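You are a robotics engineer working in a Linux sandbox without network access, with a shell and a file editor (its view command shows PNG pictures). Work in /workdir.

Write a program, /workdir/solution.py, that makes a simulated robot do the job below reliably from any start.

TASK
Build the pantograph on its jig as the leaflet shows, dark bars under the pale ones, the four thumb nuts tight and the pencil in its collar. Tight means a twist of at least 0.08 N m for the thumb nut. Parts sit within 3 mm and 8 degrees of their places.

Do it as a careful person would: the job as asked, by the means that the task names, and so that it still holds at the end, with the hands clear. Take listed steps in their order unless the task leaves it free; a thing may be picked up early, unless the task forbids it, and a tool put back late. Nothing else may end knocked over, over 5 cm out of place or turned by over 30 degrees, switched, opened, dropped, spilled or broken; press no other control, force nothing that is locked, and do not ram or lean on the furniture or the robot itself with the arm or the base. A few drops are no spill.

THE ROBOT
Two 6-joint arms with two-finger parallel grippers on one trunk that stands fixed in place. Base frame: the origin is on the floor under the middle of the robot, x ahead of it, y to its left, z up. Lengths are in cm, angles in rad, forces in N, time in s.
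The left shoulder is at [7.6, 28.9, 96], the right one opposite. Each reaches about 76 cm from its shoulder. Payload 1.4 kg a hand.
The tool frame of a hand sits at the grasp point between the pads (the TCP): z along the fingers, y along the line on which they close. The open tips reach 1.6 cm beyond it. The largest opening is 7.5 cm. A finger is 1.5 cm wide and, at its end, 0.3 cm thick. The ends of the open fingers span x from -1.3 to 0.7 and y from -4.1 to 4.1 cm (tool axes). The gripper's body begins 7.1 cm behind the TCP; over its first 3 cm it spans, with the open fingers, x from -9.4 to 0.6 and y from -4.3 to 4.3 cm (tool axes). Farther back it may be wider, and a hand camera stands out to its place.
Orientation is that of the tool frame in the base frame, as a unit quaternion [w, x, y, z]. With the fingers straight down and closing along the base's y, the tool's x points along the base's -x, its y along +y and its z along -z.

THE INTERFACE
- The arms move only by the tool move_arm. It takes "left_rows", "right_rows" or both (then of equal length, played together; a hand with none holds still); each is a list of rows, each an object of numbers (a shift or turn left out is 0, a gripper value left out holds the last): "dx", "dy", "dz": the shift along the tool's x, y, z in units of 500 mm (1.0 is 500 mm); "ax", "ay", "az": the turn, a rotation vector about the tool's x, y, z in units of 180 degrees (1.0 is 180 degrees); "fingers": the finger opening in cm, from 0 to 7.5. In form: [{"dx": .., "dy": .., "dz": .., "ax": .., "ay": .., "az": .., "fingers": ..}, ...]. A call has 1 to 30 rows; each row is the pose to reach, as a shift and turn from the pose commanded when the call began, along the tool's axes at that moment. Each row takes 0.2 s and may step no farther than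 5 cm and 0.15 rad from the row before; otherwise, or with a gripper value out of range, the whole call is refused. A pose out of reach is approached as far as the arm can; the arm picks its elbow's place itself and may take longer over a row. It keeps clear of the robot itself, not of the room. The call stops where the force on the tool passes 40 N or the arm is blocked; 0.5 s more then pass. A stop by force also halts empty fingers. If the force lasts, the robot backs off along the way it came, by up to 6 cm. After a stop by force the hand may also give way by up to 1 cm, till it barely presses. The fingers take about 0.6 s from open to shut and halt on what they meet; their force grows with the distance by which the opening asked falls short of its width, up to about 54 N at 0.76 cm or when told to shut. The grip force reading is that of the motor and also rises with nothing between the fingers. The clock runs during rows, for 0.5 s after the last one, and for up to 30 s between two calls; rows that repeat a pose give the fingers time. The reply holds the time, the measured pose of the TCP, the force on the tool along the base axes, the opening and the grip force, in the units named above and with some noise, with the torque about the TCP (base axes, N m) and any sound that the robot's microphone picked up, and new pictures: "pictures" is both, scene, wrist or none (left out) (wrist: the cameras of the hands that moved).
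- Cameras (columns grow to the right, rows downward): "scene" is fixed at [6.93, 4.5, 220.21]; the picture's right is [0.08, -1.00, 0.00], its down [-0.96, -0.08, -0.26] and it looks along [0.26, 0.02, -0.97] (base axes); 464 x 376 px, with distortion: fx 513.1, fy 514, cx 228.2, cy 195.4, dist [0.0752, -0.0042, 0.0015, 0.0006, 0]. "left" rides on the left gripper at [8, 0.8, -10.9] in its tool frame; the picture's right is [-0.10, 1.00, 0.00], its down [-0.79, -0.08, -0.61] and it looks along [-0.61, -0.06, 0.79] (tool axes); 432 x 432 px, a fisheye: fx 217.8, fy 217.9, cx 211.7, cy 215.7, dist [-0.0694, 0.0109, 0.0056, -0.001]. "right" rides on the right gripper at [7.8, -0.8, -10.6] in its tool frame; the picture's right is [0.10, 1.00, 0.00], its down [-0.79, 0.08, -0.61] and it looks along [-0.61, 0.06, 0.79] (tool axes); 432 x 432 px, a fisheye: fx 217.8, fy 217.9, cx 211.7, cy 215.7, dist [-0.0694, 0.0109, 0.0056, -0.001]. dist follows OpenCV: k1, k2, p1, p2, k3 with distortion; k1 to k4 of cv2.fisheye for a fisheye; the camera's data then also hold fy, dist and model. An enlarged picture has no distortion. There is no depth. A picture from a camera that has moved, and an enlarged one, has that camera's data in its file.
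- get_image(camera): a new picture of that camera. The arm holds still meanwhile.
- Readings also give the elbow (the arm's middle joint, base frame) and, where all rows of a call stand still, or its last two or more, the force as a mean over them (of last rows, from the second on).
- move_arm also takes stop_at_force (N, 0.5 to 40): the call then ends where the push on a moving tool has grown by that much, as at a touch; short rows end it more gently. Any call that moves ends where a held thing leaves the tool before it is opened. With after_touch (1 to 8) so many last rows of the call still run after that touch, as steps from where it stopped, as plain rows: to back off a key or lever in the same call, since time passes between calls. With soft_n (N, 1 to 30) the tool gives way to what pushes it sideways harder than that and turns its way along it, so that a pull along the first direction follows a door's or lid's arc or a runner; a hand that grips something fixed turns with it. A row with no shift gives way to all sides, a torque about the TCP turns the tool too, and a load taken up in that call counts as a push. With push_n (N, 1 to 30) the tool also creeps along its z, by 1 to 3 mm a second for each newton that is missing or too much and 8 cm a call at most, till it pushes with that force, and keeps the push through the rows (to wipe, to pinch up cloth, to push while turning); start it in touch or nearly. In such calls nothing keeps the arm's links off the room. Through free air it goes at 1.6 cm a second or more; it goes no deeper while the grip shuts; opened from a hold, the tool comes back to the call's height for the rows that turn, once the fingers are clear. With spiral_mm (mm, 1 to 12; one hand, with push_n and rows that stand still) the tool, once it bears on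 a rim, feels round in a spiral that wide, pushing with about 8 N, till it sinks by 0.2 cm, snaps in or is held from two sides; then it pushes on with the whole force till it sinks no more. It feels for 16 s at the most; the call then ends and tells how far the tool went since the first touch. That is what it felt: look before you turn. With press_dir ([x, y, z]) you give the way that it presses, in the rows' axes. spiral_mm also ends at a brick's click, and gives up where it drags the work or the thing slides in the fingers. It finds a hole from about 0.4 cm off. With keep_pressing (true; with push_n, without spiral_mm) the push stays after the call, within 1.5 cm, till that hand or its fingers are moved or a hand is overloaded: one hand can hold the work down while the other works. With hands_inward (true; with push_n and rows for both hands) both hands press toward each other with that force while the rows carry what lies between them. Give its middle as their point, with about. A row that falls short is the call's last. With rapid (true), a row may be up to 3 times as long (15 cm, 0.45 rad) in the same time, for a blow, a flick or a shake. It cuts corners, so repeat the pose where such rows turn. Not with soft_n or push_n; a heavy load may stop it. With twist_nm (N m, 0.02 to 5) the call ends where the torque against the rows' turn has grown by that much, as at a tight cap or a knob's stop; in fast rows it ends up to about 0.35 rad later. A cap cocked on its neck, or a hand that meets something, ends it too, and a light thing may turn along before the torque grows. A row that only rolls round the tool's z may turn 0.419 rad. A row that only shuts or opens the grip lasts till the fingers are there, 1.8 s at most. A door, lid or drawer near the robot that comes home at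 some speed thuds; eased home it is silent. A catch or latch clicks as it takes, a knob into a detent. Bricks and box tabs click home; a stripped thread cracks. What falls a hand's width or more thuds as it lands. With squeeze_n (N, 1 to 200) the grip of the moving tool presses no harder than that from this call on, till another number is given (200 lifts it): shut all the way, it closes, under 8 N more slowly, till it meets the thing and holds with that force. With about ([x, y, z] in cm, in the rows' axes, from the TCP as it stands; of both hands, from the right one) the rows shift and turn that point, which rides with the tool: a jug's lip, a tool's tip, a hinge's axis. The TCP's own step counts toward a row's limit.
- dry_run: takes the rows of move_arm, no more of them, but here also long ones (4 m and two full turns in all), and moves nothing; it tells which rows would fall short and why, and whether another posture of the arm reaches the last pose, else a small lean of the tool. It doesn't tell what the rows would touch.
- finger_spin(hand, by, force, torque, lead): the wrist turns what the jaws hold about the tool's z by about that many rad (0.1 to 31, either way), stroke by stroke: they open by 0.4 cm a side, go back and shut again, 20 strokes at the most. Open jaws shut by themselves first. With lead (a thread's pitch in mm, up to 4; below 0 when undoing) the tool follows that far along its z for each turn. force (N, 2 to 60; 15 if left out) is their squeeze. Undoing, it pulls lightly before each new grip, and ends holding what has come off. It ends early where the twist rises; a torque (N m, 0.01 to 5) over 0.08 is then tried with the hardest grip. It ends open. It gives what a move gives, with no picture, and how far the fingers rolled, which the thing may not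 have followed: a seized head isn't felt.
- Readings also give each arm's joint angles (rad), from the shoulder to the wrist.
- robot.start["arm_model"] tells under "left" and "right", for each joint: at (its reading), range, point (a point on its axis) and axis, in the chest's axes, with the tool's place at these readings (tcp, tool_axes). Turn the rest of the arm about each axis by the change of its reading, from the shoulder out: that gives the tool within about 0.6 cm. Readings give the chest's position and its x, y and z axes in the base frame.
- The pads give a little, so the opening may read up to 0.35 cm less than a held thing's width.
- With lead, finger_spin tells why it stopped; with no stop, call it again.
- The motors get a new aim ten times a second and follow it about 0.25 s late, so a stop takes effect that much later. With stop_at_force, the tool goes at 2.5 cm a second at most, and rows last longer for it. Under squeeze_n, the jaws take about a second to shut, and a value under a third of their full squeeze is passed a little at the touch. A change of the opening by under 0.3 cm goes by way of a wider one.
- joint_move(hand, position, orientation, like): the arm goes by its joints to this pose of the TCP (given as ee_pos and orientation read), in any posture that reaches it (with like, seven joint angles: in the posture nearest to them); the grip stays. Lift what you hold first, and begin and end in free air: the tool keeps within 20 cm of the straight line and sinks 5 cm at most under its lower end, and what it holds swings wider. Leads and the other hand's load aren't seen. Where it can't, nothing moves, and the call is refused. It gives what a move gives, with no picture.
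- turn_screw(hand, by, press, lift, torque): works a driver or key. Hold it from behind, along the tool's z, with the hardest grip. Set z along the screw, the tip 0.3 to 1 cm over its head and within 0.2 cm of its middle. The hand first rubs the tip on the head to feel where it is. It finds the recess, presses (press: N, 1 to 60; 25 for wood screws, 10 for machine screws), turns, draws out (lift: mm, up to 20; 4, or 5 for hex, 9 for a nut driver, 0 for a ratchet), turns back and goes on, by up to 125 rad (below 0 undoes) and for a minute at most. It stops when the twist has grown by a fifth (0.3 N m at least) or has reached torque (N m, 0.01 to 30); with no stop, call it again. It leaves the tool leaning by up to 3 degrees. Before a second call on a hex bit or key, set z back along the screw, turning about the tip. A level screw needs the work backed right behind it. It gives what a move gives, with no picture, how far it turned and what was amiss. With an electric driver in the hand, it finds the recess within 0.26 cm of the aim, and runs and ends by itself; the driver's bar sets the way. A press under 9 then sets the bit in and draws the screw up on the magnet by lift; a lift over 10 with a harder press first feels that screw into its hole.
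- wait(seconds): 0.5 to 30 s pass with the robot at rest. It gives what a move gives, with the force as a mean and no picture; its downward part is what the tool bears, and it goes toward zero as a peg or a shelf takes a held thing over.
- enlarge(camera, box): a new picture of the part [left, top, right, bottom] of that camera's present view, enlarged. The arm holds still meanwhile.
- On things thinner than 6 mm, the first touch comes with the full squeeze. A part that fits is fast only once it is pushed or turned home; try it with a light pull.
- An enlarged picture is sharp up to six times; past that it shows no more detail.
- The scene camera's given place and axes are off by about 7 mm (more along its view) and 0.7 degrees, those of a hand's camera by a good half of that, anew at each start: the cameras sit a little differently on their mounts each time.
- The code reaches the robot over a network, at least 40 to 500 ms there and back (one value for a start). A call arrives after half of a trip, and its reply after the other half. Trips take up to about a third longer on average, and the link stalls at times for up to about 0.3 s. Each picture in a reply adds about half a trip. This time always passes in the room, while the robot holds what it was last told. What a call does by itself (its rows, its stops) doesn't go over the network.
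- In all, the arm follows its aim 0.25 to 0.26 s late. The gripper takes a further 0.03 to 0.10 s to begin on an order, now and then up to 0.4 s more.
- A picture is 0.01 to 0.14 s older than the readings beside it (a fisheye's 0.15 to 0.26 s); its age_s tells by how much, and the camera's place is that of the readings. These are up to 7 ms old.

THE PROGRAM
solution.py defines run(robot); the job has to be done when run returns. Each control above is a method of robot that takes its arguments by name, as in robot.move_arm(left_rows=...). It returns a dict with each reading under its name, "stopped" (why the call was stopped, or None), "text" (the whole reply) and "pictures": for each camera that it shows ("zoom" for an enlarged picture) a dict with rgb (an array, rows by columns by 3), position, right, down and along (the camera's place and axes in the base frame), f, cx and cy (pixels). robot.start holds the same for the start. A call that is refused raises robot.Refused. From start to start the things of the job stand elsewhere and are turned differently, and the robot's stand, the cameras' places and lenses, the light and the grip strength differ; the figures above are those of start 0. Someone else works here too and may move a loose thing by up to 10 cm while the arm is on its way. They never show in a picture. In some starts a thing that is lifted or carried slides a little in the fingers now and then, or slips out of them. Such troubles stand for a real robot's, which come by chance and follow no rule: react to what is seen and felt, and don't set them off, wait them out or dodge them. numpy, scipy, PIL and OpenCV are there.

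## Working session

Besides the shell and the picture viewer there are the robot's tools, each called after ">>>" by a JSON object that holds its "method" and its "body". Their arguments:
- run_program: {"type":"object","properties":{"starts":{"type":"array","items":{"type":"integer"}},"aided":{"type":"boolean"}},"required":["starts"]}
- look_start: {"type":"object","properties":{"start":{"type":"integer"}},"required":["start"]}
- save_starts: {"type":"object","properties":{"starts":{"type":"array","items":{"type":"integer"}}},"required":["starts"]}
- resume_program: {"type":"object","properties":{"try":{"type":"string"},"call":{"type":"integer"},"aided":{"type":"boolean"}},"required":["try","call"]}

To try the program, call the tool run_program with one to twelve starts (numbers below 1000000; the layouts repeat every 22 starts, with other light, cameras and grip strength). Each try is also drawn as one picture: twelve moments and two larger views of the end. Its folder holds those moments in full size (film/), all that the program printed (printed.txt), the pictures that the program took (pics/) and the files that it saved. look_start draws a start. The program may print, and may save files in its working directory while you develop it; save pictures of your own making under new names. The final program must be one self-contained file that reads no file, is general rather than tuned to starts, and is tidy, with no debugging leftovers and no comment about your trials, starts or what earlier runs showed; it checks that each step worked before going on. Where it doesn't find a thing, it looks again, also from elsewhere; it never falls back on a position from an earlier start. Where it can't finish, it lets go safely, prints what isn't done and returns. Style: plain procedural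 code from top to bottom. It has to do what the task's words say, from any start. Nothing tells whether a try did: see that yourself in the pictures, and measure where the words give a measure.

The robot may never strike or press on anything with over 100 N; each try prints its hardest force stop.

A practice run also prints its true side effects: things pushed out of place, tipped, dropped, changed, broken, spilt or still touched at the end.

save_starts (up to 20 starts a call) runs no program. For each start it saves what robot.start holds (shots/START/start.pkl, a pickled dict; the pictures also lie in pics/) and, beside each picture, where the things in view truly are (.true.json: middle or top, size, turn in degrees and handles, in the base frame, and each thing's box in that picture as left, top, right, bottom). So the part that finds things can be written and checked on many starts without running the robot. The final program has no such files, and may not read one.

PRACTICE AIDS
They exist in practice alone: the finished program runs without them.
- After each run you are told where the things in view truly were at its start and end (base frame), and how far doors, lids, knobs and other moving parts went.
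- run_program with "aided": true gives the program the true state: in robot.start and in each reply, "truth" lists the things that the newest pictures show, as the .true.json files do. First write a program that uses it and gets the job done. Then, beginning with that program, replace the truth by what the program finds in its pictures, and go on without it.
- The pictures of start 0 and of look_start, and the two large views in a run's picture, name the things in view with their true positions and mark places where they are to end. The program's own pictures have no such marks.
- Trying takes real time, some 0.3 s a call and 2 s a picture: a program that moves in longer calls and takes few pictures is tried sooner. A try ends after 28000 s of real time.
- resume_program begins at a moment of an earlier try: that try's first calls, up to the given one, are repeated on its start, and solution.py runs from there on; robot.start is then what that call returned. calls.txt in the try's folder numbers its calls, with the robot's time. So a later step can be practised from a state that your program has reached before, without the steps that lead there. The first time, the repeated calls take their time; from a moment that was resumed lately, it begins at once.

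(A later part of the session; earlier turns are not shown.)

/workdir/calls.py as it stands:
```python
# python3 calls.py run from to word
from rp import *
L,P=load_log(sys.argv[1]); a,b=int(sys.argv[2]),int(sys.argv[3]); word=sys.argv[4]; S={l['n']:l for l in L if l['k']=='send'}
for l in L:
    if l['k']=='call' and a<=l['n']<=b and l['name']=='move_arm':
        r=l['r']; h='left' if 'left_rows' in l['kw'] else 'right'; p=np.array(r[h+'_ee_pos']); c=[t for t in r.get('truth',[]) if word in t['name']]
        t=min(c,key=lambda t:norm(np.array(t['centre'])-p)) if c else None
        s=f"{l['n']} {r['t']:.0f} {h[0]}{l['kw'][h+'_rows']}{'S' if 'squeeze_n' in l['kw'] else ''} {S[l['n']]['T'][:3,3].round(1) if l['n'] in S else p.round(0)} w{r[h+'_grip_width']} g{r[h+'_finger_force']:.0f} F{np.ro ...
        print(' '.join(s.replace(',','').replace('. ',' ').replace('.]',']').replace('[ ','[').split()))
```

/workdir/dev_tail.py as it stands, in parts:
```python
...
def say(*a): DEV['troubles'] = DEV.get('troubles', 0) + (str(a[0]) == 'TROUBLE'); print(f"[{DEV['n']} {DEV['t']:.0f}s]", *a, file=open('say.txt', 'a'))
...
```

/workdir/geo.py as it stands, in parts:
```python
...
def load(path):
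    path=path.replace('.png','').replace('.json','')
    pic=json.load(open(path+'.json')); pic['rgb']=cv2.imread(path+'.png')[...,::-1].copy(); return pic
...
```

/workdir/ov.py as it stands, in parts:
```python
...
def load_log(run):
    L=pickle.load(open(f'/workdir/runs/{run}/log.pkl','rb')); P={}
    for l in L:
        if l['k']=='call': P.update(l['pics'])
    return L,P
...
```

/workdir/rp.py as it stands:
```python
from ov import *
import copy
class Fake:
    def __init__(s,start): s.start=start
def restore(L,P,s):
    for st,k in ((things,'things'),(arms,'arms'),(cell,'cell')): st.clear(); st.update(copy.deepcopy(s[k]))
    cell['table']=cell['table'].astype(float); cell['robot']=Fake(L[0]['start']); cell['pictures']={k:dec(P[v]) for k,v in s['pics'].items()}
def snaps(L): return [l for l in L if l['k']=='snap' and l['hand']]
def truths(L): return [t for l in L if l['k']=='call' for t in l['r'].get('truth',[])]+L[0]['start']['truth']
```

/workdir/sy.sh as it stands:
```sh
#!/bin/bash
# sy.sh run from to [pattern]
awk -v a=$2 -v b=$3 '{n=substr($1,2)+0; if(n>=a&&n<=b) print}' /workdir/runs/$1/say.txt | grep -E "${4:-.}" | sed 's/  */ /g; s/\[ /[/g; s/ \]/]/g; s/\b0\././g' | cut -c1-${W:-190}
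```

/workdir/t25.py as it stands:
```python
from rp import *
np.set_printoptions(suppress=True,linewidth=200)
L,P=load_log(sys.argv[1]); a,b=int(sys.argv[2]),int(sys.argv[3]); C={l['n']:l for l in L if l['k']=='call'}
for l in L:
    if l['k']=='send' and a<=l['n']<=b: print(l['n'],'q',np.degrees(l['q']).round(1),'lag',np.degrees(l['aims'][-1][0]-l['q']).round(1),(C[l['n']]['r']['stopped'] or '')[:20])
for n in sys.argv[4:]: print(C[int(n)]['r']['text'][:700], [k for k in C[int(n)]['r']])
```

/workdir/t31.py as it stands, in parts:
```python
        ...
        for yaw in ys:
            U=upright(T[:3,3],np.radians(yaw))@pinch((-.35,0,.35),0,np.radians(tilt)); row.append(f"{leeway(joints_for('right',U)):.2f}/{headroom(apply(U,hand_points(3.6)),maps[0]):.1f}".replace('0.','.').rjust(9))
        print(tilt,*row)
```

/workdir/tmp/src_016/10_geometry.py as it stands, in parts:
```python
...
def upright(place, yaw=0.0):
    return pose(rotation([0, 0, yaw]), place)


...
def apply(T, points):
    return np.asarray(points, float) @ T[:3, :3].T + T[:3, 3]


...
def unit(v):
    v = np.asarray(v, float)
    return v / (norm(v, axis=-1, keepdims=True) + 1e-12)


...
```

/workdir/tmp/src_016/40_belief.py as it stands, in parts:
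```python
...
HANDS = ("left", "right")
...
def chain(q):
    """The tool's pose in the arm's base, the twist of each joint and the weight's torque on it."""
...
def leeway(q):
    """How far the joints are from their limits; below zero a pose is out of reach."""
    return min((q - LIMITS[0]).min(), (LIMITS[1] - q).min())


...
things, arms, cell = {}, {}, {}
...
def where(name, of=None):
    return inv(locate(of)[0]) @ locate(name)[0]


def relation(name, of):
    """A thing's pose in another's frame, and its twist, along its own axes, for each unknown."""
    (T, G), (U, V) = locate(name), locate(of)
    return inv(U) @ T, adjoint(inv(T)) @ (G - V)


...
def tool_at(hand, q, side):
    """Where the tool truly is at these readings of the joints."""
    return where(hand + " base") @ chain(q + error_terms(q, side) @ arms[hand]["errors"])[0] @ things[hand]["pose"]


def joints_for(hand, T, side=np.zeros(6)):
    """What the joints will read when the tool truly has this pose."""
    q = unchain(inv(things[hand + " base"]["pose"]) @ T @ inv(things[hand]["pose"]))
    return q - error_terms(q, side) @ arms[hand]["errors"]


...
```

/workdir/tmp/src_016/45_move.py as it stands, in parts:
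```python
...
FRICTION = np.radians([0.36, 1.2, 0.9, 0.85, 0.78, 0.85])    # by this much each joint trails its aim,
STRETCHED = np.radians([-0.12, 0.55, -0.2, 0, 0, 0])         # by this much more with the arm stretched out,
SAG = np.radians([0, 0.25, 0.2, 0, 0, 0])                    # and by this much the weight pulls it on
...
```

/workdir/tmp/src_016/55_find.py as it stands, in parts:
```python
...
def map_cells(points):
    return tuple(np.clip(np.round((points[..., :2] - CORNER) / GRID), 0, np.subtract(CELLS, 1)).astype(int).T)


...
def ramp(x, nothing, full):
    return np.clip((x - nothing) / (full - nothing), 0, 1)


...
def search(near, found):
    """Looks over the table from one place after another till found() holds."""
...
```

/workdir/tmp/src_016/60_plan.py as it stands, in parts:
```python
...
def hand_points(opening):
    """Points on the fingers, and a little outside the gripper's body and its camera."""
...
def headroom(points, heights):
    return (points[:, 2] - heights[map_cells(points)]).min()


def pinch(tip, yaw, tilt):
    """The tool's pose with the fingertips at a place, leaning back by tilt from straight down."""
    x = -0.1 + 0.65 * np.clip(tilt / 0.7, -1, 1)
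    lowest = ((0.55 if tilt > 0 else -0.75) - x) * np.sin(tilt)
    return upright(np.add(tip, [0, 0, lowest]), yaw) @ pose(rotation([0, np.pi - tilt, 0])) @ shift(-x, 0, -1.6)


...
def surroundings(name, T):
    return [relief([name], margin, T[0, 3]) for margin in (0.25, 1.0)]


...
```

```bash
cd /workdir && python3 calls.py 016_start81 525 541 nut; python3 calls.py 016_start81 578 592 nut; python3 t25.py 016_start81 578 590; W=170 ./sy.sh 016_start81 60 130 'lowered|stage|sunk|home' | sed 's/lag \[[^]]*\]//'
```

```text
525 850 l16 [62.8 7.9 85 ] w4.36 g0 F[0 -0 0] tz-0.02 ([64.3 6.9 80.1] 156.0 0)
528 854 l12 [64.1 7.3 81.1] w4.36 g0 F[-2 2 -1] tz-0.04 ([64.3 6.9 80.1] 156.0 0)
531 857 l5 [64 7.3 80.9] w4.36 g0 F[-1 1 0] tz-0.01 ([64.3 6.9 80.1] 156.0 0)
532 859 l2S [64 7.4 80.9] w2.13 g21 F[-2 -0 -0] tz0.03 ([64.3 6.8 80.2] 156.0 2)
533 862 l12 [64.3 8.3 81.1] w2.12 g21 F[-7 1 -1] tz0.02 ([64.3 6.8 80.4] 79.0 2)
534 864 l2 [64.3 8.2 81.3] w4.42 g0 F[-1 0 -0] tz-0.02 ([64.2 7.0 80.1] 80.0 0)
535 866 l9 [62 9.1 80.6] w4.39 g0 F[-8 5 2] tz-0.06 ([64.6 7.0 80.2] 82.0 4)
536 868 l5 [62.1 9.2 80.6] w4.37 g0 F[-8 3 6] tz-0.09 ([64.7 7.0 80.1] 82.0 4)
537 869 l5 [62.1 9.1 80.6] w4.37 g0 F[-3 -0 5] tz-0.04 ([64.7 7.0 80.1] 82.0 4)
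538 871 l5 [61.7 9.3 79.7] w4.37 g0 F[-4 1 5] tz-0.01 ([64.6 7.0 80.1] 82.0 3)
539 874 l2S [62.8 8 80.1] w0.0 g10 F[-2 3 -0] tz0.03 ([64.6 6.9 80.2] 81.0 4)
540 875 l2 [62.6 8.6 80.2] w1.38 g0 F[-0 1 1] tz0.03 ([64.7 7.0 80.2] 85.0 5)
541 878 l12 [61 9.2 87.1] w1.4 g0 F[3 -1 0] tz0.03 ([64.4 6.9 80.1] 85.0 0)
580 946 l2S [64.2 7.3 80.8] w2.09 g20 F[3 -2 0] tz0.0 ([64.4 6.8 80.1] -61.0 0)
581 950 l12 [64.7 8.1 80.9] w2.0 g20 F[3 -1 -0] tz0.07 ([64.6 6.8 80.1] -131.0 2)
582 951 l2 [64.7 7.9 80.8] w4.39 g0 F[2 0 -1] tz0.0 ([64.5 6.9 80.1] -131.0 0)
583 953 l9 [64.4 7.1 81 ] w4.39 g0 F[-2 2 0] tz-0.01 ([64.5 6.8 80.1] -128.0 0)
584 955 l5 [64.2 7.2 81 ] w4.39 g0 F[-2 2 0] tz0.03 ([64.5 6.8 80.1] -128.0 0)
585 957 l2S [64.2 7.2 81 ] w2.07 g21 F[-3 2 0] tz0.03 ([64.5 6.8 80.1] -128.0 0)
586 961 l12 [64.6 8 81 ] w2.04 g19 F[-5 0 0] tz0.02 ([64.5 6.8 80.1] 150.0 1)
587 962 l2 [64.6 8 81.1] w4.45 g0 F[-2 0 -1] tz0.0 ([64.5 6.9 80.0] 150.0 0)
588 964 l9 [63.5 7.9 81 ] w4.45 g0 F[-1 0 0] tz0.0 ([65.6 6.7 80.1] 155.0 4)
589 966 l5 [64 7.1 80.8] w4.45 g0 F[0 -1 0] tz-0.02 ([65.4 6.6 80.0] 155.0 0)
590 969 l2S [64 7.1 80.7] w0.0 g18 F[1 -1 1] tz0.01 ([66.2 7.2 80.1] 156.0 13)
591 970 l2 [64 7.1 80.7] w1.4 g0 F[2 -1 0] tz0.01 ([65.9 7.0 80.1] 160.0 9)
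592 974 l12 [62.3 7.7 87.9] w1.4 g0 F[-0 0 0] tz-0.02 ([65.4 6.6 80.0] 159.0 0)
580 q [-28.5  67.4  45.9  30.1  57.9 -39.5] lag [-0.3  0.4 -0.2  0.1 -0.8  0. ] 
581 q [-15.8  67.9  45.7  28.8 120.   32.6] lag [0.1 0.1 0.2 0.6 0.2 0.8] 
582 q [-16.   67.9  45.7  28.8 119.9  32.5] lag [ 0.1 -0.2 -0.2  0.   0.1  0.1] 
583 q [-28.6  67.5  45.7  29.7  57.9 -38.9] lag [-0.2  0.5 -0.6  1.1 -0.8 -0.6] 
584 q [-28.6  67.5  45.5  30.3  57.9 -38.8] lag [-0.1  0.4 -0.3  0.3 -0.1  0.5] 
585 q [-28.6  67.5  45.5  30.3  57.9 -38.7] lag [-0.1  0.4 -0.3  0.3 -0.2  0.3] 
586 q [-15.9  67.5  46.2  28.9 120.2  32.8] lag [ 0.1  0.5 -0.3  0.7  0.1  0.6] 
587 q [-15.9  67.4  46.2  28.9 120.2  32.7] lag [ 0.  -0.2 -0.2  0.  -0.   0.1] 
588 q [-28.8  67.3  45.4  33.2  56.3 -38.9] lag [-0.   0.7 -0.2 -2.3  0.8 -0.7] 
589 q [-28.7  67.3  46.2  30.3  57.9 -39.7] lag [-0.1  0.4 -0.1 -0.3 -0.4  0.1] 
590 q [-28.7  67.3  46.5  30.   57.8 -39.7] lag [-0.1  0.4 -0.3  0.  -0.3  0. ] 
[61 129s] home left 4 nudges .6 from [-.07 .06 -.23] to [.12 -.01 .06] [.1 -.1 .3]
[74 148s] home left 2 nudges 1.1 from [.13 .02 -.17] to [-.08 .07 -.29] [-.1 .4 .]
[75 148s] home left 0 nudges .9 from [-.12 .09 -.32] to [-.12 .09 -.32] [-.1 .4 .]
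[76 150s] lowered (0, 0) [.108 -.126 .362 .001 -.008 -.001]  F [-5.2, 2.1, -.7] w 1.5
[77 153s] stage 0 [.39 .87]  F [-.4, -.6, 2.7] w 1.5
[79 157s] sunk 0 [.76 .83]  F [-3.6, 1.3, 3.4] w 1.5 ([64.9, 6.8], [76.0, 80.6], 1.0, 2)
[89 170s] home left 2 nudges .6 from [-.12 -.08 -.8] to [-.14 .09 -.53] [.3 .4 .7]
[94 178s] home left 4 nudges .6 from [-.14 .16 -.52] to [-.1 .06 -.36] [.6 .4 .]
[95 178s] home left 0 nudges .6 from [-.11 .09 -.36] to [-.11 .09 -.36] [.7 .4 -.]
[96 180s] lowered (-.05, 0) [-.045 -.025 -.042 -.01 -.001 .001]  F [.5, .7, .0] w 1.5
[97 183s] stage 0 [.45 .78]  F [-1.4, .7, 1.0] w 1.5
[99 187s] sunk 0 [.88 .81]  F [-2.4, .9, 2.2] w 1.5 ([65.0, 7.0], [76.0, 80.6], .0, 3)
[111 204s] home left 4 nudges 1.0 from [-.14 .03 -.93] to [-.05 -.01 -.32] [.1 .3 .1]
[115 210s] home left 3 nudges .7 from [.01 -.04 -.24] to [-.09 .05 -.34] [.1 .5 .1]
[116 210s] home left 0 nudges .7 from [-.1 .06 -.34] to [-.1 .06 -.34] [.2 .5 .1]
[117 212s] lowered (.1, 0) [.158 -.138 .295 -.003 -.008 -.002]  F [-.5, 1.4, .7] w 1.5
[118 215s] stage 0 [.15 .7]  F [.0, -1.2, 3.2] w 1.5
[120 219s] sunk 0 [.24 .74]  F [-7.5, 1.8, 4.5] w 1.5 ([64.4, 6.8], [75.9, 80.5], .0, 1)
[129 231s] home left 1 nudges .9 from [.08 -.01 -.36] to [-.2 .12 -.53] [.5 .8 -.2]
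```

```bash
cd /workdir && cat > t32.py <<'E'
import sys,glob,re
for f in sorted(glob.glob('runs/%s_*/say.txt'%sys.argv[1])):
    out=[]
    for l in open(f):
        if 'PLAN' in l:
            m=re.search(r"PLAN \('([^']*)'.*tilt ([\d]+)",l); out.append([''.join(w[0] for w in m[1].split())+('e' if m[1]=='pencil' else '')+m[2],0,l.strip().endswith('None')])
        if 'lowered' in l: out[-1][1]+=1
    print(f.split('/')[1][9:],' '.join(f'{a}:{n}' if fin else a+'>' for a,n,fin in out if n or not fin))
E
python3 t32.py 016; python3 calls.py 016_start81 69 78 post;  python3 t25.py 016_start81 69 78; python3 calls.py 016_start81 94 98 post; python3 t25.py 016_start81 94 98
```

```text
68 p28:1 p16:1 p8:1 p46> p0:1 ldb22:1 sdb32:1 spb27:1 lpb2> lpb8:1 n28:1 n16:1 n8:1 n33:1 pe53:1
71 p8:1 p0:1 p33:1 p42> p0:1 ldb2:1 sdb16:1 spb2:1 lpb8:1 n8:1 n8:1 n8:1 n22:1 pe38:1
75 p22:1 p16:2 p0:1 p0:1
77 p8:1 p8:1 p0> p16:1 p38:2 ldb16:2 sdb16:1 spb9> spb16:1 lpb8:1 n8:1 n16:1 n22:1 n33:1 pe58:1
78 p0:1 p8:1 p8:1 p16:1 ldb22:1 sdb1> sdb8:1 spb28:1 lpb28:1 n0:1 n8:1 n22:1 n33:1 pe46:1
80 p22:1 p28:1 p22:1 p44> p0:1 ldb1:1 sdb7:1 spb0:1 lpb0> lpb8:1 n22:1 n8:2 n8:1 n33:1 pe22:1
81 p38:7 p16:1 p28:1 p28:1 ldb8:1 sdb16:1 spb8:1 lpb8> lpb16:1 n38:1 n22> n16:1 n42:1 n51> n8:1 pe28:1
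82 p38:6 p33:1 p16:1 p16:1 ldb16:1 sdb28:1 spb23> spb16:1 lpb8> lpb16:2 n38:2 n28:2 n16:1 n8:1
83 p28:1 p16:1 p8:1 p49> p8:1 ldb22:1 sdb8> sdb8:1 spb16> spb8:1 lpb9> lpb8:1 n28:4 n22:1 n38:1
84 p33:1 p28:2 p8:1 p33:1 ldb8:1 sdb16:1 spb1:1 lpb8> lpb8:1 n33:2 n16:1 n16:1 n53> n8:1 pe16:1
69 141 l6 [63.8 7.3 79.9] w1.5 g57 F[-1 1 0] tz0.01 ([64.4 6.8 79.6] 0.0 1)
70 143 l6 [63.6 7.5 78.7] w1.5 g57 F[2 -1 -1] tz0.0 ([64.1 7.0 78.4] 0.0 1)
73 146 l5 [63.8 7.4 79 ] w1.5 g57 F[4 -2 -1] tz-0.03 ([64.3 6.9 78.5] 0.0 1)
74 148 l5 [63.8 7.5 79 ] w1.5 g57 F[3 -2 -0] tz-0.02 ([64.3 6.9 78.5] 0.0 1)
76 150 l7 [63.8 7.4 79.1] w1.5 g57 F[-5 2 -1] tz-0.01 ([64.4 6.9 78.5] 0.0 1)
77 153 l9 [64 7.4 78.8] w1.5 g57 F[-0 -1 3] tz0.0 ([64.5 6.8 78.3] 1.0 2)
78 157 l19 [64.4 7.3 78.8] w1.5 g57 F[-4 1 3] tz0.01 ([64.9 6.8 78.3] 1.0 2)
69 q [-25.2  67.5  45.3  30.3  73.2 -22.6] lag [ 0.2 -0.5  0.8 -0.7 -0.2 -0.2] 
70 q [-25.2  67.5  47.9  28.2  73.2 -22.2] lag [ 0.2 -0.8 -0.3 -0.  -0.2  0.1] 
73 q [-25.2  67.5  47.9  27.6  73.  -22.2] lag [ 0.1 -0.5 -0.4 -0.4 -0.3  0.2] 
74 q [-25.2  67.5  47.9  27.6  72.9 -22.6] lag [ 0.1 -0.5 -0.4 -0.4 -0.4 -0.4] 
76 q [-25.2  67.6  47.9  27.6  73.  -22.6] lag [ 0.1  0.6 -0.4 -0.4 -0.3 -0.2] 
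77 q [-25.1  67.6  48.8  26.   73.3 -22.9] lag [ 0.1  1.4 -0.1 -0.3  0.3 -0. ] 
78 q [-25.2  68.2  48.2  25.5  73.  -22.7] lag [ 0.2  2.   0.5  0.2  0.7 -0.2] 
94 178 l5 [63.7 7.5 79.1] w1.5 g57 F[-2 0 0] tz-0.04 ([64.3 7.0 78.6] 1.0 1)
96 180 l7 [63.6 7.6 78.7] w1.5 g58 F[0 1 0] tz-0.02 ([64.2 7.0 78.2] 1.0 1)
97 183 l8 [64 7.4 78.7] w1.5 g57 F[-1 1 1] tz-0.03 ([64.7 7.0 78.3] 1.0 2)
98 187 l19 [64.5 7.5 78.7] w1.5 g57 F[-2 1 2] tz-0.01 ([65.0 7.0 78.3] 0.0 3)
94 q [-25.1  66.9  49.3  26.7  73.4 -23. ] lag [ 0.2  0.3 -0.3 -0.4 -0.1 -0.2] 
96 q [-25.1  67.3  49.2  26.7  73.4 -23. ] lag [ 0.1  0.5 -0.3 -0.4 -0.2 -0.2] 
97 q [-25.3  67.7  48.8  25.7  72.9 -22.5] lag [-0.1  1.1  0.1 -0.4 -0.2  0.2] 
98 q [-25.3  68.   48.6  24.8  72.6 -22.1] lag [-0.2  1.8  0.3  0.5  0.1 -0.2] 
```

```bash
cd /workdir && cat > t33.py <<'E'
from rp import *
np.set_printoptions(suppress=True,linewidth=200,precision=2)
if not os.path.exists('tmp/fr.pkl'):
    D=[]
    for run in sorted(glob.glob('runs/016_*')):
        L,P=load_log(run[5:]); C={l['n']:l for l in L if l['k']=='call'}
        for hand in HANDS:
            rows=[]
            for l in L:
                if l['k']=='send' and l['hand']==hand and len(l['aims'])>=4 and np.allclose(l['aims'][-2][0],l['aims'][-3][0]) and not C[l['n']]['r']['stopped']:
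                    peak=l['aims'][-2][0]; fin=l['aims'][-1][0]; side=np.sign(peak-fin)*(abs(peak-fin)>1e-6); q=l['q']; f=FRICTION+STRETCHED*ramp(chain(q)[2][1],7.5,13)
                    used=(peak-fin)/.7; target=peak+SAG-used
                    rows.append(dict(side=side,need=side*(peak+SAG-q),f=f,used=abs(used),nudge=bool(l['nudge']),free=l['T'][2,3]>83 or C[l['n']]['r'][hand+'_grip_width']>2.8,moved=side*(q-l['q0']),want=side*(target-l['q0']),far=q[2]<1))
            D.append(rows)
    pickle.dump(D,open('tmp/fr.pkl','wb'))
D=pickle.load(open('tmp/fr.pkl','rb'))
for far in (0,1):
  for s in (1,-1):
    R=[r for rows in D for r in rows if r['far']==far]
    for nm,sel in (('nudge',lambda r:r['nudge']),('other',lambda r:r['free'] and not r['nudge'])):
        print(far,s,nm,*[np.percentile([r['need'][j]/r['f'][j] for r in R if sel(r) and r['side'][j]==s and r['moved'][j]>.0005],[15,50,85]) for j in range(5)])
for gain,gother in ((0,0),(.1,.1),(.2,.2),(.45,.45),(.1,0),(.2,0),(.3,0),(.45,0),(.25,.05)):
    E=[[[] for j in range(6)] for far in (0,1)]
    for rows in D:
        k=np.ones((2,6))
        for r in rows:
            for j in np.flatnonzero(r['side']):
                i=int(r['side'][j]<0); e=r['need'][j]-k[i,j]*r['f'][j]
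                if r['moved'][j]<.0005 and e<0: continue
                if r['nudge']: E[int(r['far'])][j].append(e)
                k[i,j]+=(gain if r['nudge'] else gother*r['free'])*np.clip(e/r['f'][j],-.7,.7)
    print(gain,gother,*[np.degrees([np.mean(np.abs(e)) for e in EE]) for EE in E])
E
python3 t33.py
```

```text
0 1 nudge [1.3  1.74 2.48] [0.82 1.04 1.22] [0.85 1.32 1.8 ] [0.78 1.01 1.29] [0.83 1.09 1.54]
0 1 other [0.61 1.32 1.76] [0.83 1.04 1.22] [0.66 1.12 1.58] [0.57 0.95 1.39] [0.69 0.96 1.25]
0 -1 nudge [2.03 3.6  3.85] [0.93 1.11 1.28] [0.44 1.08 1.58] [0.69 1.11 1.55] [0.7 1.1 1.4]
0 -1 other [0.76 1.33 1.88] [0.5  0.96 1.19] [0.63 1.13 1.69] [0.7  1.11 1.51] [0.54 0.95 1.25]
1 1 nudge [1.48 2.04 2.92] [0.8  1.02 1.15] [0.6  1.57 2.35] [0.52 1.05 1.87] [0.81 1.05 1.32]
1 1 other [0.2  1.26 1.92] [0.87 1.12 1.35] [0.33 1.19 2.06] [0.54 1.12 1.8 ] [0.81 0.99 1.2 ]
1 -1 nudge [1.45 2.23 2.71] [0.88 1.16 1.55] [0.55 1.69 3.02] [0.64 1.16 1.7 ] [0.92 1.27 1.65]
1 -1 other [0.49 1.63 2.13] [0.82 1.08 1.33] [-0.22  1.03  2.19] [0.63 1.11 1.69] [1.09 1.51 1.88]
0 0 [0.58 0.27 0.41 0.29 0.24 0.19] [0.3  0.4  0.77 0.56 0.25 0.16]
0.1 0.1 [0.21 0.22 0.29 0.24 0.15 0.15] [0.17 0.36 0.52 0.47 0.18 0.18]
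0.2 0.2 [0.13 0.21 0.29 0.23 0.14 0.14] [0.14 0.33 0.49 0.46 0.17 0.18]
0.45 0.45 [0.08 0.21 0.29 0.21 0.12 0.13] [0.13 0.29 0.49 0.46 0.17 0.19]
0.1 0 [0.31 0.24 0.34 0.26 0.18 0.13] [0.22 0.33 0.57 0.49 0.19 0.15]
0.2 0 [0.19 0.22 0.33 0.25 0.16 0.12] [0.18 0.29 0.53 0.47 0.18 0.14]
0.3 0 [0.16 0.22 0.32 0.25 0.15 0.12] [0.16 0.28 0.51 0.47 0.17 0.14]
0.45 0 [0.14 0.21 0.33 0.25 0.14 0.11] [0.14 0.27 0.5  0.47 0.17 0.15]
0.25 0.05 [0.16 0.21 0.3  0.24 0.14 0.12] [0.14 0.3  0.5  0.46 0.17 0.15]
```

```bash
cd /workdir && python3 - <<'E' 2>&1 | grep -v -i -e warn -e 'ret ='  -e 'return _'
import pickle,numpy as np,glob
np.set_printoptions(suppress=True,linewidth=200,precision=2)
D=pickle.load(open('tmp/fr.pkl','rb')); names=[r[-2:]+h for r in sorted(glob.glob('runs/016_*')) for h in 'lr']
for nm,rows in zip(names,D):
    print(nm,len(rows),sum(r['nudge'] for r in rows),*[np.array([np.median([r['need'][j]/r['f'][j] for r in rows if (r['free'] or r['nudge']) and r['side'][j]==s and r['moved'][j]>.0005]) for j in range(6)]) for s in (1,-1)])
E
```

```text
68l 21 2 [1.4  0.99 1.1  0.95 1.12 0.65] [0.65 0.52  nan 1.25 0.81 0.72]
68r 455 145 [1.44 1.18 1.21 0.93 1.21 1.  ] [1.73 1.12 1.13 1.08 1.41 1.17]
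71l 314 57 [1.28 1.1  1.01 1.03 1.02 0.91] [1.36 0.92 1.09 0.93 1.11 1.15]
71r 20 1 [0.26 0.94 0.97 0.82 0.82 1.04] [1.51 0.54 0.57 1.19 1.21 0.9 ]
75l 10 0 [0.97 0.98 1.07 0.84 0.64 0.89] [1.66 0.54 1.07 1.04 0.96 1.04]
75r 103 36 [1.16 1.01 1.19 0.89 0.64 0.8 ] [1.4  0.99 0.95 0.81 0.83 0.88]
77l 253 75 [1.32 1.02 1.2  0.82 0.88 1.  ] [2.11 0.97 0.7  1.07 1.01 1.1 ]
77r 256 57 [1.15 1.09 1.2  1.1  0.98 1.03] [1.83 0.89 1.23 1.21 1.2  1.71]
78l 18 1 [1.87 1.04 1.29 0.91 1.29 1.06] [1.66 0.73 1.15 1.19 0.9  0.79]
78r 382 103 [1.48 1.13 1.04 1.15 1.09 1.  ] [1.83 1.06 1.25 1.   1.47 1.54]
80l 201 95 [1.01 0.97 1.28 0.99 1.01 0.59] [3.41 1.16 0.97 0.88 0.25 1.37]
80r 296 88 [1.18 1.   1.44 1.07 1.15 1.13] [1.32 1.07 1.12 1.36 1.21 1.28]
81l 491 186 [1.87 1.1  1.22 0.96 0.93 0.81] [1.06 1.1  1.03 1.56 1.23 1.12]
81r 221 79 [2.17 0.87 1.69 0.97 1.02 0.87] [1.13 0.82 0.34 1.33 1.29 0.94]
82l 240 106 [1.42 1.11 0.97 1.59 1.08 0.72] [2.07 1.06 1.82 1.02 1.57 1.15]
82r 653 232 [1.37 1.15 1.5  1.11 1.06 0.94] [1.52 1.11 1.98 1.18 1.59 1.19]
83l 54 8 [1.71 1.06 1.21 0.81 1.26 1.02] [1.33 0.89 1.29 0.9  1.13 0.73]
83r 371 100 [1.72 1.03 1.29 0.94 0.89 1.  ] [1.54 1.11 0.72 1.1  1.25 1.26]
84l 147 46 [1.27 1.19 0.96 1.11 1.2  0.9 ] [1.11 0.86 1.64 0.89 1.45 0.9 ]
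84r 416 114 [1.62 1.03 1.05 1.22 0.97 1.  ] [1.04 1.1  1.18 1.1  1.07 1.34]
```

```bash
cd /workdir && python3 calls.py 016_start80 666 690 nut | cut -c1-90; python3 t25.py 016_start80 672 686; for s in 68 71 77 78 80 81 82 83 84; do echo -n "$s: "; grep ' home ' runs/016_start$s/say.txt | awk '$7>2.5{printf "%s:%s ", substr($1,2), $7}'; echo; done
```

```text
666 1050 l29 [45.2 6.8 84.6] w4.46 g0 F[-2 2 -0] tz-0.02 ([46.2 4.8 80.1] -97.0 0)
669 1054 l10 [45.9 6.5 81.5] w4.46 g0 F[-3 2 1] tz0.01 ([46.2 4.8 80.1] -97.0 0)
672 1056 l5 [45.6 6.6 81 ] w4.46 g0 F[-0 1 0] tz0.0 ([46.2 4.8 80.1] -97.0 0)
673 1058 l5 [45.6 6.9 80.9] w4.46 g0 F[-2 2 0] tz-0.04 ([46.2 4.8 80.1] -97.0 0)
674 1059 l5 [45.4 6.6 81 ] w4.46 g0 F[-2 1 -1] tz0.02 ([46.2 4.8 80.1] -97.0 0)
675 1062 l2S [45.5 6.6 81.1] w2.11 g20 F[-4 2 0] tz0.03 ([46.4 4.8 80.2] -97.0 2)
676 1065 l13 [46 3 82] w2.11 g19 F[4 -5 2] tz0.06 ([46.1 4.8 80.1] 120.0 1)
677 1068 l10 [45.3 6.6 80.9] w2.11 g18 F[-2 0 2] tz0.05 ([46.2 4.9 80.1] 34.0 1)
678 1069 l2 [45.5 6.7 81 ] w4.41 g0 F[-2 2 0] tz-0.03 ([46.2 4.8 80.1] 34.0 0)
679 1071 l10 [46 5 81] w4.41 g0 F[6 -3 -1] tz0.01 ([46.2 4.8 80.1] 41.0 0)
680 1073 l7 [45.6 6.7 80.7] w4.41 g0 F[2 -0 -0] tz-0.04 ([46.2 4.8 80.1] 41.0 0)
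681 1075 l5 [46.1 6.4 81.5] w4.41 g0 F[-1 -0 -1] tz0.03 ([46.2 4.8 80.1] 41.0 0)
682 1077 l5 [46.1 6.5 81.4] w4.41 g0 F[0 -1 -1] tz-0.03 ([46.2 4.8 80.1] 41.0 0)
683 1078 l5 [45.8 6.6 81.2] w4.41 g0 F[-3 0 -0] tz0.03 ([46.2 4.8 80.1] 41.0 0)
684 1080 l2S [45.6 6.6 81.2] w2.1 g19 F[-1 -0 -0] tz0.02 ([46.4 4.8 80.1] 40.0 2)
685 1084 l14 [46 3 82] w2.08 g18 F[2 -4 1] tz0.04 ([46.1 4.8 80.0] -111.0 1)
686 1086 l9 [45.3 6.6 81.1] w2.08 g18 F[-1 -0 1] tz0.04 ([46.3 4.9 80.0] 176.0 1)
687 1087 l2 [45.5 6.7 81.2] w4.38 g0 F[-2 2 -0] tz0.0 ([46.2 4.8 80.0] 176.0 0)
688 1090 l10 [47 5 81] w4.38 g0 F[5 -3 -1] tz0.06 ([46.2 4.8 80.0] -179.0 0)
689 1092 l7 [45.8 6.5 81 ] w4.38 g0 F[0 0 -1] tz-0.01 ([46.2 4.8 80.0] -179.0 0)
690 1093 l5 [45.6 6.7 81 ] w4.38 g0 F[-2 1 -0] tz0.0 ([46.2 4.8 80.0] -179.0 0)
672 q [ -27.6   45.9   78.7   50.9   90.5 -109.5] lag [-0.6 -0.   0.3 -0.1  0.4 -0.5] 
673 q [ -27.7   45.9   78.7   51.6   89.7 -110.5] lag [-0.7 -0.   0.2  0.1  0.3 -0.3] 
674 q [ -27.7   45.9   78.6   51.5   90.5 -109.6] lag [-0.6 -0.   0.3 -0.4  0.4  0.2] 
675 q [ -27.7   46.    78.4   51.5   90.5 -109.6] lag [-0.6 -0.1  0.5 -0.5  0.4  0.2] 
677 q [-37.8  45.4  78.9  51.4  91.7 109.3] lag [-0.1 -0.8  0.7 -1.  -0.6  0.6] 
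678 q [-37.5  45.4  78.9  51.4  91.7 109.3] lag [-0.3 -0.3 -0.2  0.  -0.   0. ] 
680 q [ -27.5   47.    77.2   52.    90.5 -107.6] lag [-0.7 -1.6  0.8 -0.5  0.4 -0.8] 
681 q [ -27.5   47.    75.4   53.    90.5 -106. ] lag [-0.8 -0.9  0.7  0.2  0.4  0.1] 
682 q [ -27.5   47.    75.5   53.    90.5 -107.7] lag [-0.7 -1.1  1.2  0.3  0.4 -0.4] 
683 q [ -27.5   47.    76.    53.    90.6 -105.8] lag [-0.7 -1.   0.7  0.2  0.6  0.1] 
684 q [ -27.5   47.    76.    53.4   90.6 -105.8] lag [-0.7 -0.9  0.7 -0.2  0.6  0.1] 
686 q [-37.8  45.   79.2  51.3  91.8 109.3] lag [-0.2 -0.6  0.4 -0.9 -0.7  0.6] 
68: 143:2.9 606:3.0 706:2.8 778:2.6 
71: 
77: 
78: 347:5.7 640:3.5 646:3.5 652:3.7 
80: 281:2.8 443:4.0 449:4.0 455:3.8 616:7.2 622:7.7 628:3.3 645:4.6 651:4.8 811:3.1 817:4.6 
81: 189:2.8 538:9.7 565:7.8 611:9.2 618:11.0 720:9.0 727:8.1 862:3.0 1041:7.6 1114:2.7 
82: 103:2.6 344:3.3 350:4.4 965:2.7 1177:3.0 1192:3.6 1198:3.0 1204:3.2 1240:3.4 1247:3.1 1254:2.9 1269:4.1 1276:2.6 1283:2.6 1299:2.8 1306:4.3 1329:3.9 1336:4.7 
83: 409:5.2 
84: 638:2.7 
```

```bash
cd /workdir && cat > t34.py <<'E'
from rp import *
np.set_printoptions(suppress=True,linewidth=220,precision=2)
L,P=load_log('016_start83'); s=[l for l in L if l['k']=='snap' and l['n']==923][0]; restore(L,P,s); name='nut 2'; T=where(name)
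print(T[:3,3],where('pencil')[:3,3],where('jig')[:3,3],np.degrees(arms['right']['errors'][:6]),where('right base')[:3,3],things['right']['pose'][:3,3])
for a,b in ((name,'jig'),(name,'pencil')):
    F,H=relation(a,b); print(a,b,where(a)[:3,3]-where(b)[:3,3],np.sqrt(np.diag(H@cell['doubt']@H.T))[:3])
maps=surroundings(name,T); ys=range(-5,26,5); print('  ',*[f'{y:9d}' for y in ys])
for tilt in (49,51,53,55,58):
    row=[]
    for yaw in ys:
        U=upright(T[:3,3],np.radians(yaw))@pinch((-.35,0,.35),0,np.radians(tilt)); row.append(f"{leeway(joints_for('right',U)):.2f}/{headroom(apply(U,hand_points(3.6)),maps[0]):.1f}".replace('0.','.').rjust(9))
    print(tilt,*row)
U=upright(T[:3,3],np.radians(10))@pinch((-.35,0,.35),0,np.radians(53)); p=apply(U,hand_points(3.6)); h=p[:,2]-maps[0][map_cells(p)]; k=np.argsort(h)[:4]; print(np.c_[hand_points(3.6)[k],p[k],h[k]])
E
python3 t34.py
```

```text
[ 75.39 -37.82  74.  ] [ 67.63 -39.57  74.5 ] [ 53.3  -14.17  73.99] [ 0.22  0.94 -1.17 -2.84 -0.62  1.16] [  5.38 -30.19  96.12] [ 0.06 -0.01 -0.05]
nut 2 jig [ 22.09 -23.65   0.01] [0.11 0.1  0.03]
nut 2 pencil [ 7.76  1.75 -0.5 ] [0.66 0.4  0.15]
          -5         0         5        10        15        20        25
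49  -.29/-.1  -.29/-.1   -.29/.2   -.29/.4   -.29/.4   -.29/.2  -.29/-.1
51  -.09/-.3 -.13/-4.2  -.29/-.0   -.29/.3   -.29/.3  -.29/-.0 -.29/-4.2
53  .09/-4.4  .07/-4.4   .01/-.5  -.10/-.2   -.29/.0  -.29/-.5 -.29/-4.4
55  .20/-4.7  .18/-4.7   .14/-.7   .07/-.4  -.06/-.4  -.29/-.7 -.29/-4.9
58  .33/-5.3  .31/-5.3   .28/-.9   .22/-.9   .14/-.9  -.01/-.9 -.29/-5.3
[[  1.2   -1.8   -4.95  69.82 -40.63  77.77  -0.21]
 [  1.25   1.8   -5.45  68.77 -37.16  78.04   0.05]
 [  1.25  -1.8   -5.45  69.4  -40.7   78.04   0.05]
 [  1.2   -1.05  -5.8   69.02 -40.01  78.29   0.3 ]]
```

```bash
cd /workdir && cat > t35.py <<'E'
from rp import *
np.set_printoptions(suppress=True,linewidth=220,precision=1)
for run in sorted(glob.glob('runs/%s_*'%sys.argv[1])):
    L,P=load_log(run[5:]); S=[l for l in L if l['k']=='snap' and not l['hand']]; s=S[-1]; restore(L,P,s); jt=[t for t in truths(L) if 'jig' in t['name']][-2]; d=where('jig')[:2,3]-jt['centre'][:2]
    for h in HANDS:
        R=[]
        for l in L:
            if l['k']=='send' and l['hand']==h and l['T'][2,3]<83 and l['n']>300:
                rd=arms[h]['base']@chain(l['q'])[0]; T=tool_at(h,l['q'],np.zeros(6)); a=rd[:2,3]-arms[h]['base'][:2,3]; R.append([norm(a),(T[:2,3]-d-rd[:2,3])@unit(a),T[2,3]-rd[2,3]])
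        R=np.array(R)
        if len(R)>60: print(run[-2:],h[0],'jig',d,'base',where(h+' base')[:3,3]-arms[h]['base'][:3,3]-[*d,0],'err',np.degrees(arms[h]['errors'][:6]),'sd',np.degrees(np.sqrt(np.diag(cell['doubt'])[arms[h]['at']][1:4])),'sag',np.degrees(arms[h]['errors'][19:22])*[10,5,1],'rad,z',*[R[(R[:,0]>a)&(R[:,0]<b),1:].mean(0) for a,b in((0,42),(42,52),(52,80)) if ((R[:,0]>a)&(R[:,0]<b)).any()])
E
python3 t35.py 016
```

```text
68 r jig [-0.9 -1.1] base [ 0.6  1.1 -0.1] err [ 0.1  0.5 -0.2  1.8  3.7  0.8] sd [0.2 0.3 0.1] sag [0.3 0.2 0.2] rad,z [-0.4 -0.2] [-0.2 -0.2] [-0.1 -0.5]
71 l jig [-0.  -0.4] base [-0.5  0.8 -0.3] err [ 1.   0.  -0.1 -0.9  5.5  2.4] sd [0.2 0.3 0.1] sag [ 0.5 -0.1  0.1] rad,z [-0.   0.2] [-0.1  0. ] [-0.6 -0.1]
77 l jig [ 0.5 -0.4] base [-0.3  0.3 -0.2] err [-0.3  0.2  0.3 -0.9 -0.8 -3.8] sd [0.4 0.4 0.2] sag [ 0.4  0.  -0. ] rad,z [-0.2  0. ] [ 0.  -0.1] [-0.3 -0.2]
77 r jig [ 0.5 -0.4] base [-0.6  0.3 -0.2] err [ 0.6 -0.1 -0.1 -0.9  3.2  2.2] sd [0.4 0.3 0.2] sag [0.5 0.1 0.2] rad,z [ 0. -0.] [-0.  -0.1] [-0.1 -0.1]
78 r jig [0.3 0.3] base [-0.7 -0.4 -0.4] err [ 0.  -0.2  0.  -1.5 -1.5 -1.1] sd [0.2 0.3 0.1] sag [ 0.6 -0.   0.1] rad,z [0.  0.1] [-0.   0.1] [-0.1  0.1]
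80 l jig [-0.6  1.6] base [ 0.5 -1.4 -0.5] err [2.1 0.4 0.6 3.7 0.7 1.2] sd [0.4 0.4 0.2] sag [ 0.4 -0.1  0.1] rad,z [-1.1 -0.1] [-0.8 -0.6]
80 r jig [-0.6  1.6] base [-0.1 -1.9 -0.1] err [ 1.8 -0.6 -0.  -2.5 -1.4  1.7] sd [0.3 0.3 0.2] sag [0.6 0.  0.2] rad,z [0.1 0.3] [-0.1  0.1] [-0.1  0.3]
81 l jig [0.5 0.5] base [-0.1 -0.5 -0.1] err [ 1.1  0.7 -0.4  0.6  1.9  2.4] sd [0.3 0.4 0.1] sag [0.4 0.2 0.1] rad,z [ 0.1 -0.1] [-0.2 -0.2] [-0.2 -0.4]
81 r jig [0.5 0.5] base [-0.7 -0.7  0.2] err [ 0.2  0.2  0.3 -2.3 -0.4  0.2] sd [0.4 0.4 0.2] sag [0.2 0.1 0.1] rad,z [-0.4  0.7] [-0.2  0.2] [-0.2  0.2]
82 l jig [0.2 0.6] base [ 0.2 -0.6 -0.1] err [ 1.1  0.2 -0.3  2.   1.2  2.5] sd [0.5 0.5 0.2] sag [0.3 0.3 0. ] rad,z [-0.3 -0.4] [-0.8 -0.3] [-0.5 -0.8]
82 r jig [0.2 0.6] base [-0.7 -0.7 -0.2] err [ 1.2  0.3 -0.5 -1.7  1.6  0.5] sd [0.3 0.3 0.1] sag [0.5 0.1 0.1] rad,z [0.1 0.2] [0.  0.1] [-0.1  0.2]
83 r jig [1.  0.3] base [-1.6 -0.5  0.1] err [ 0.2  1.  -1.2 -2.9 -0.6  1.2] sd [0.3 0.3 0.1] sag [0.1 0.1 0.1] rad,z [0.1 0.3] [-0.   0.2] [-0.2  0.4]
84 l jig [0.7 0.1] base [-0.7 -0.4 -0.1] err [ 0.8 -0.5 -0.2 -0.4  0.9  0.8] sd [0.4 0.5 0.2] sag [ 0.5 -0.1  0.1] rad,z [0. 0.] [-0.2 -0. ] [-0.2  0. ]
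84 r jig [0.7 0.1] base [-0.4 -0.3 -0.1] err [ 0.5 -0.5  0.3 -1.7  0.3 -0.6] sd [0.3 0.3 0.1] sag [0.5 0.  0.2] rad,z [0.  0.2] [0.1 0. ] [-0.   0.1]
```

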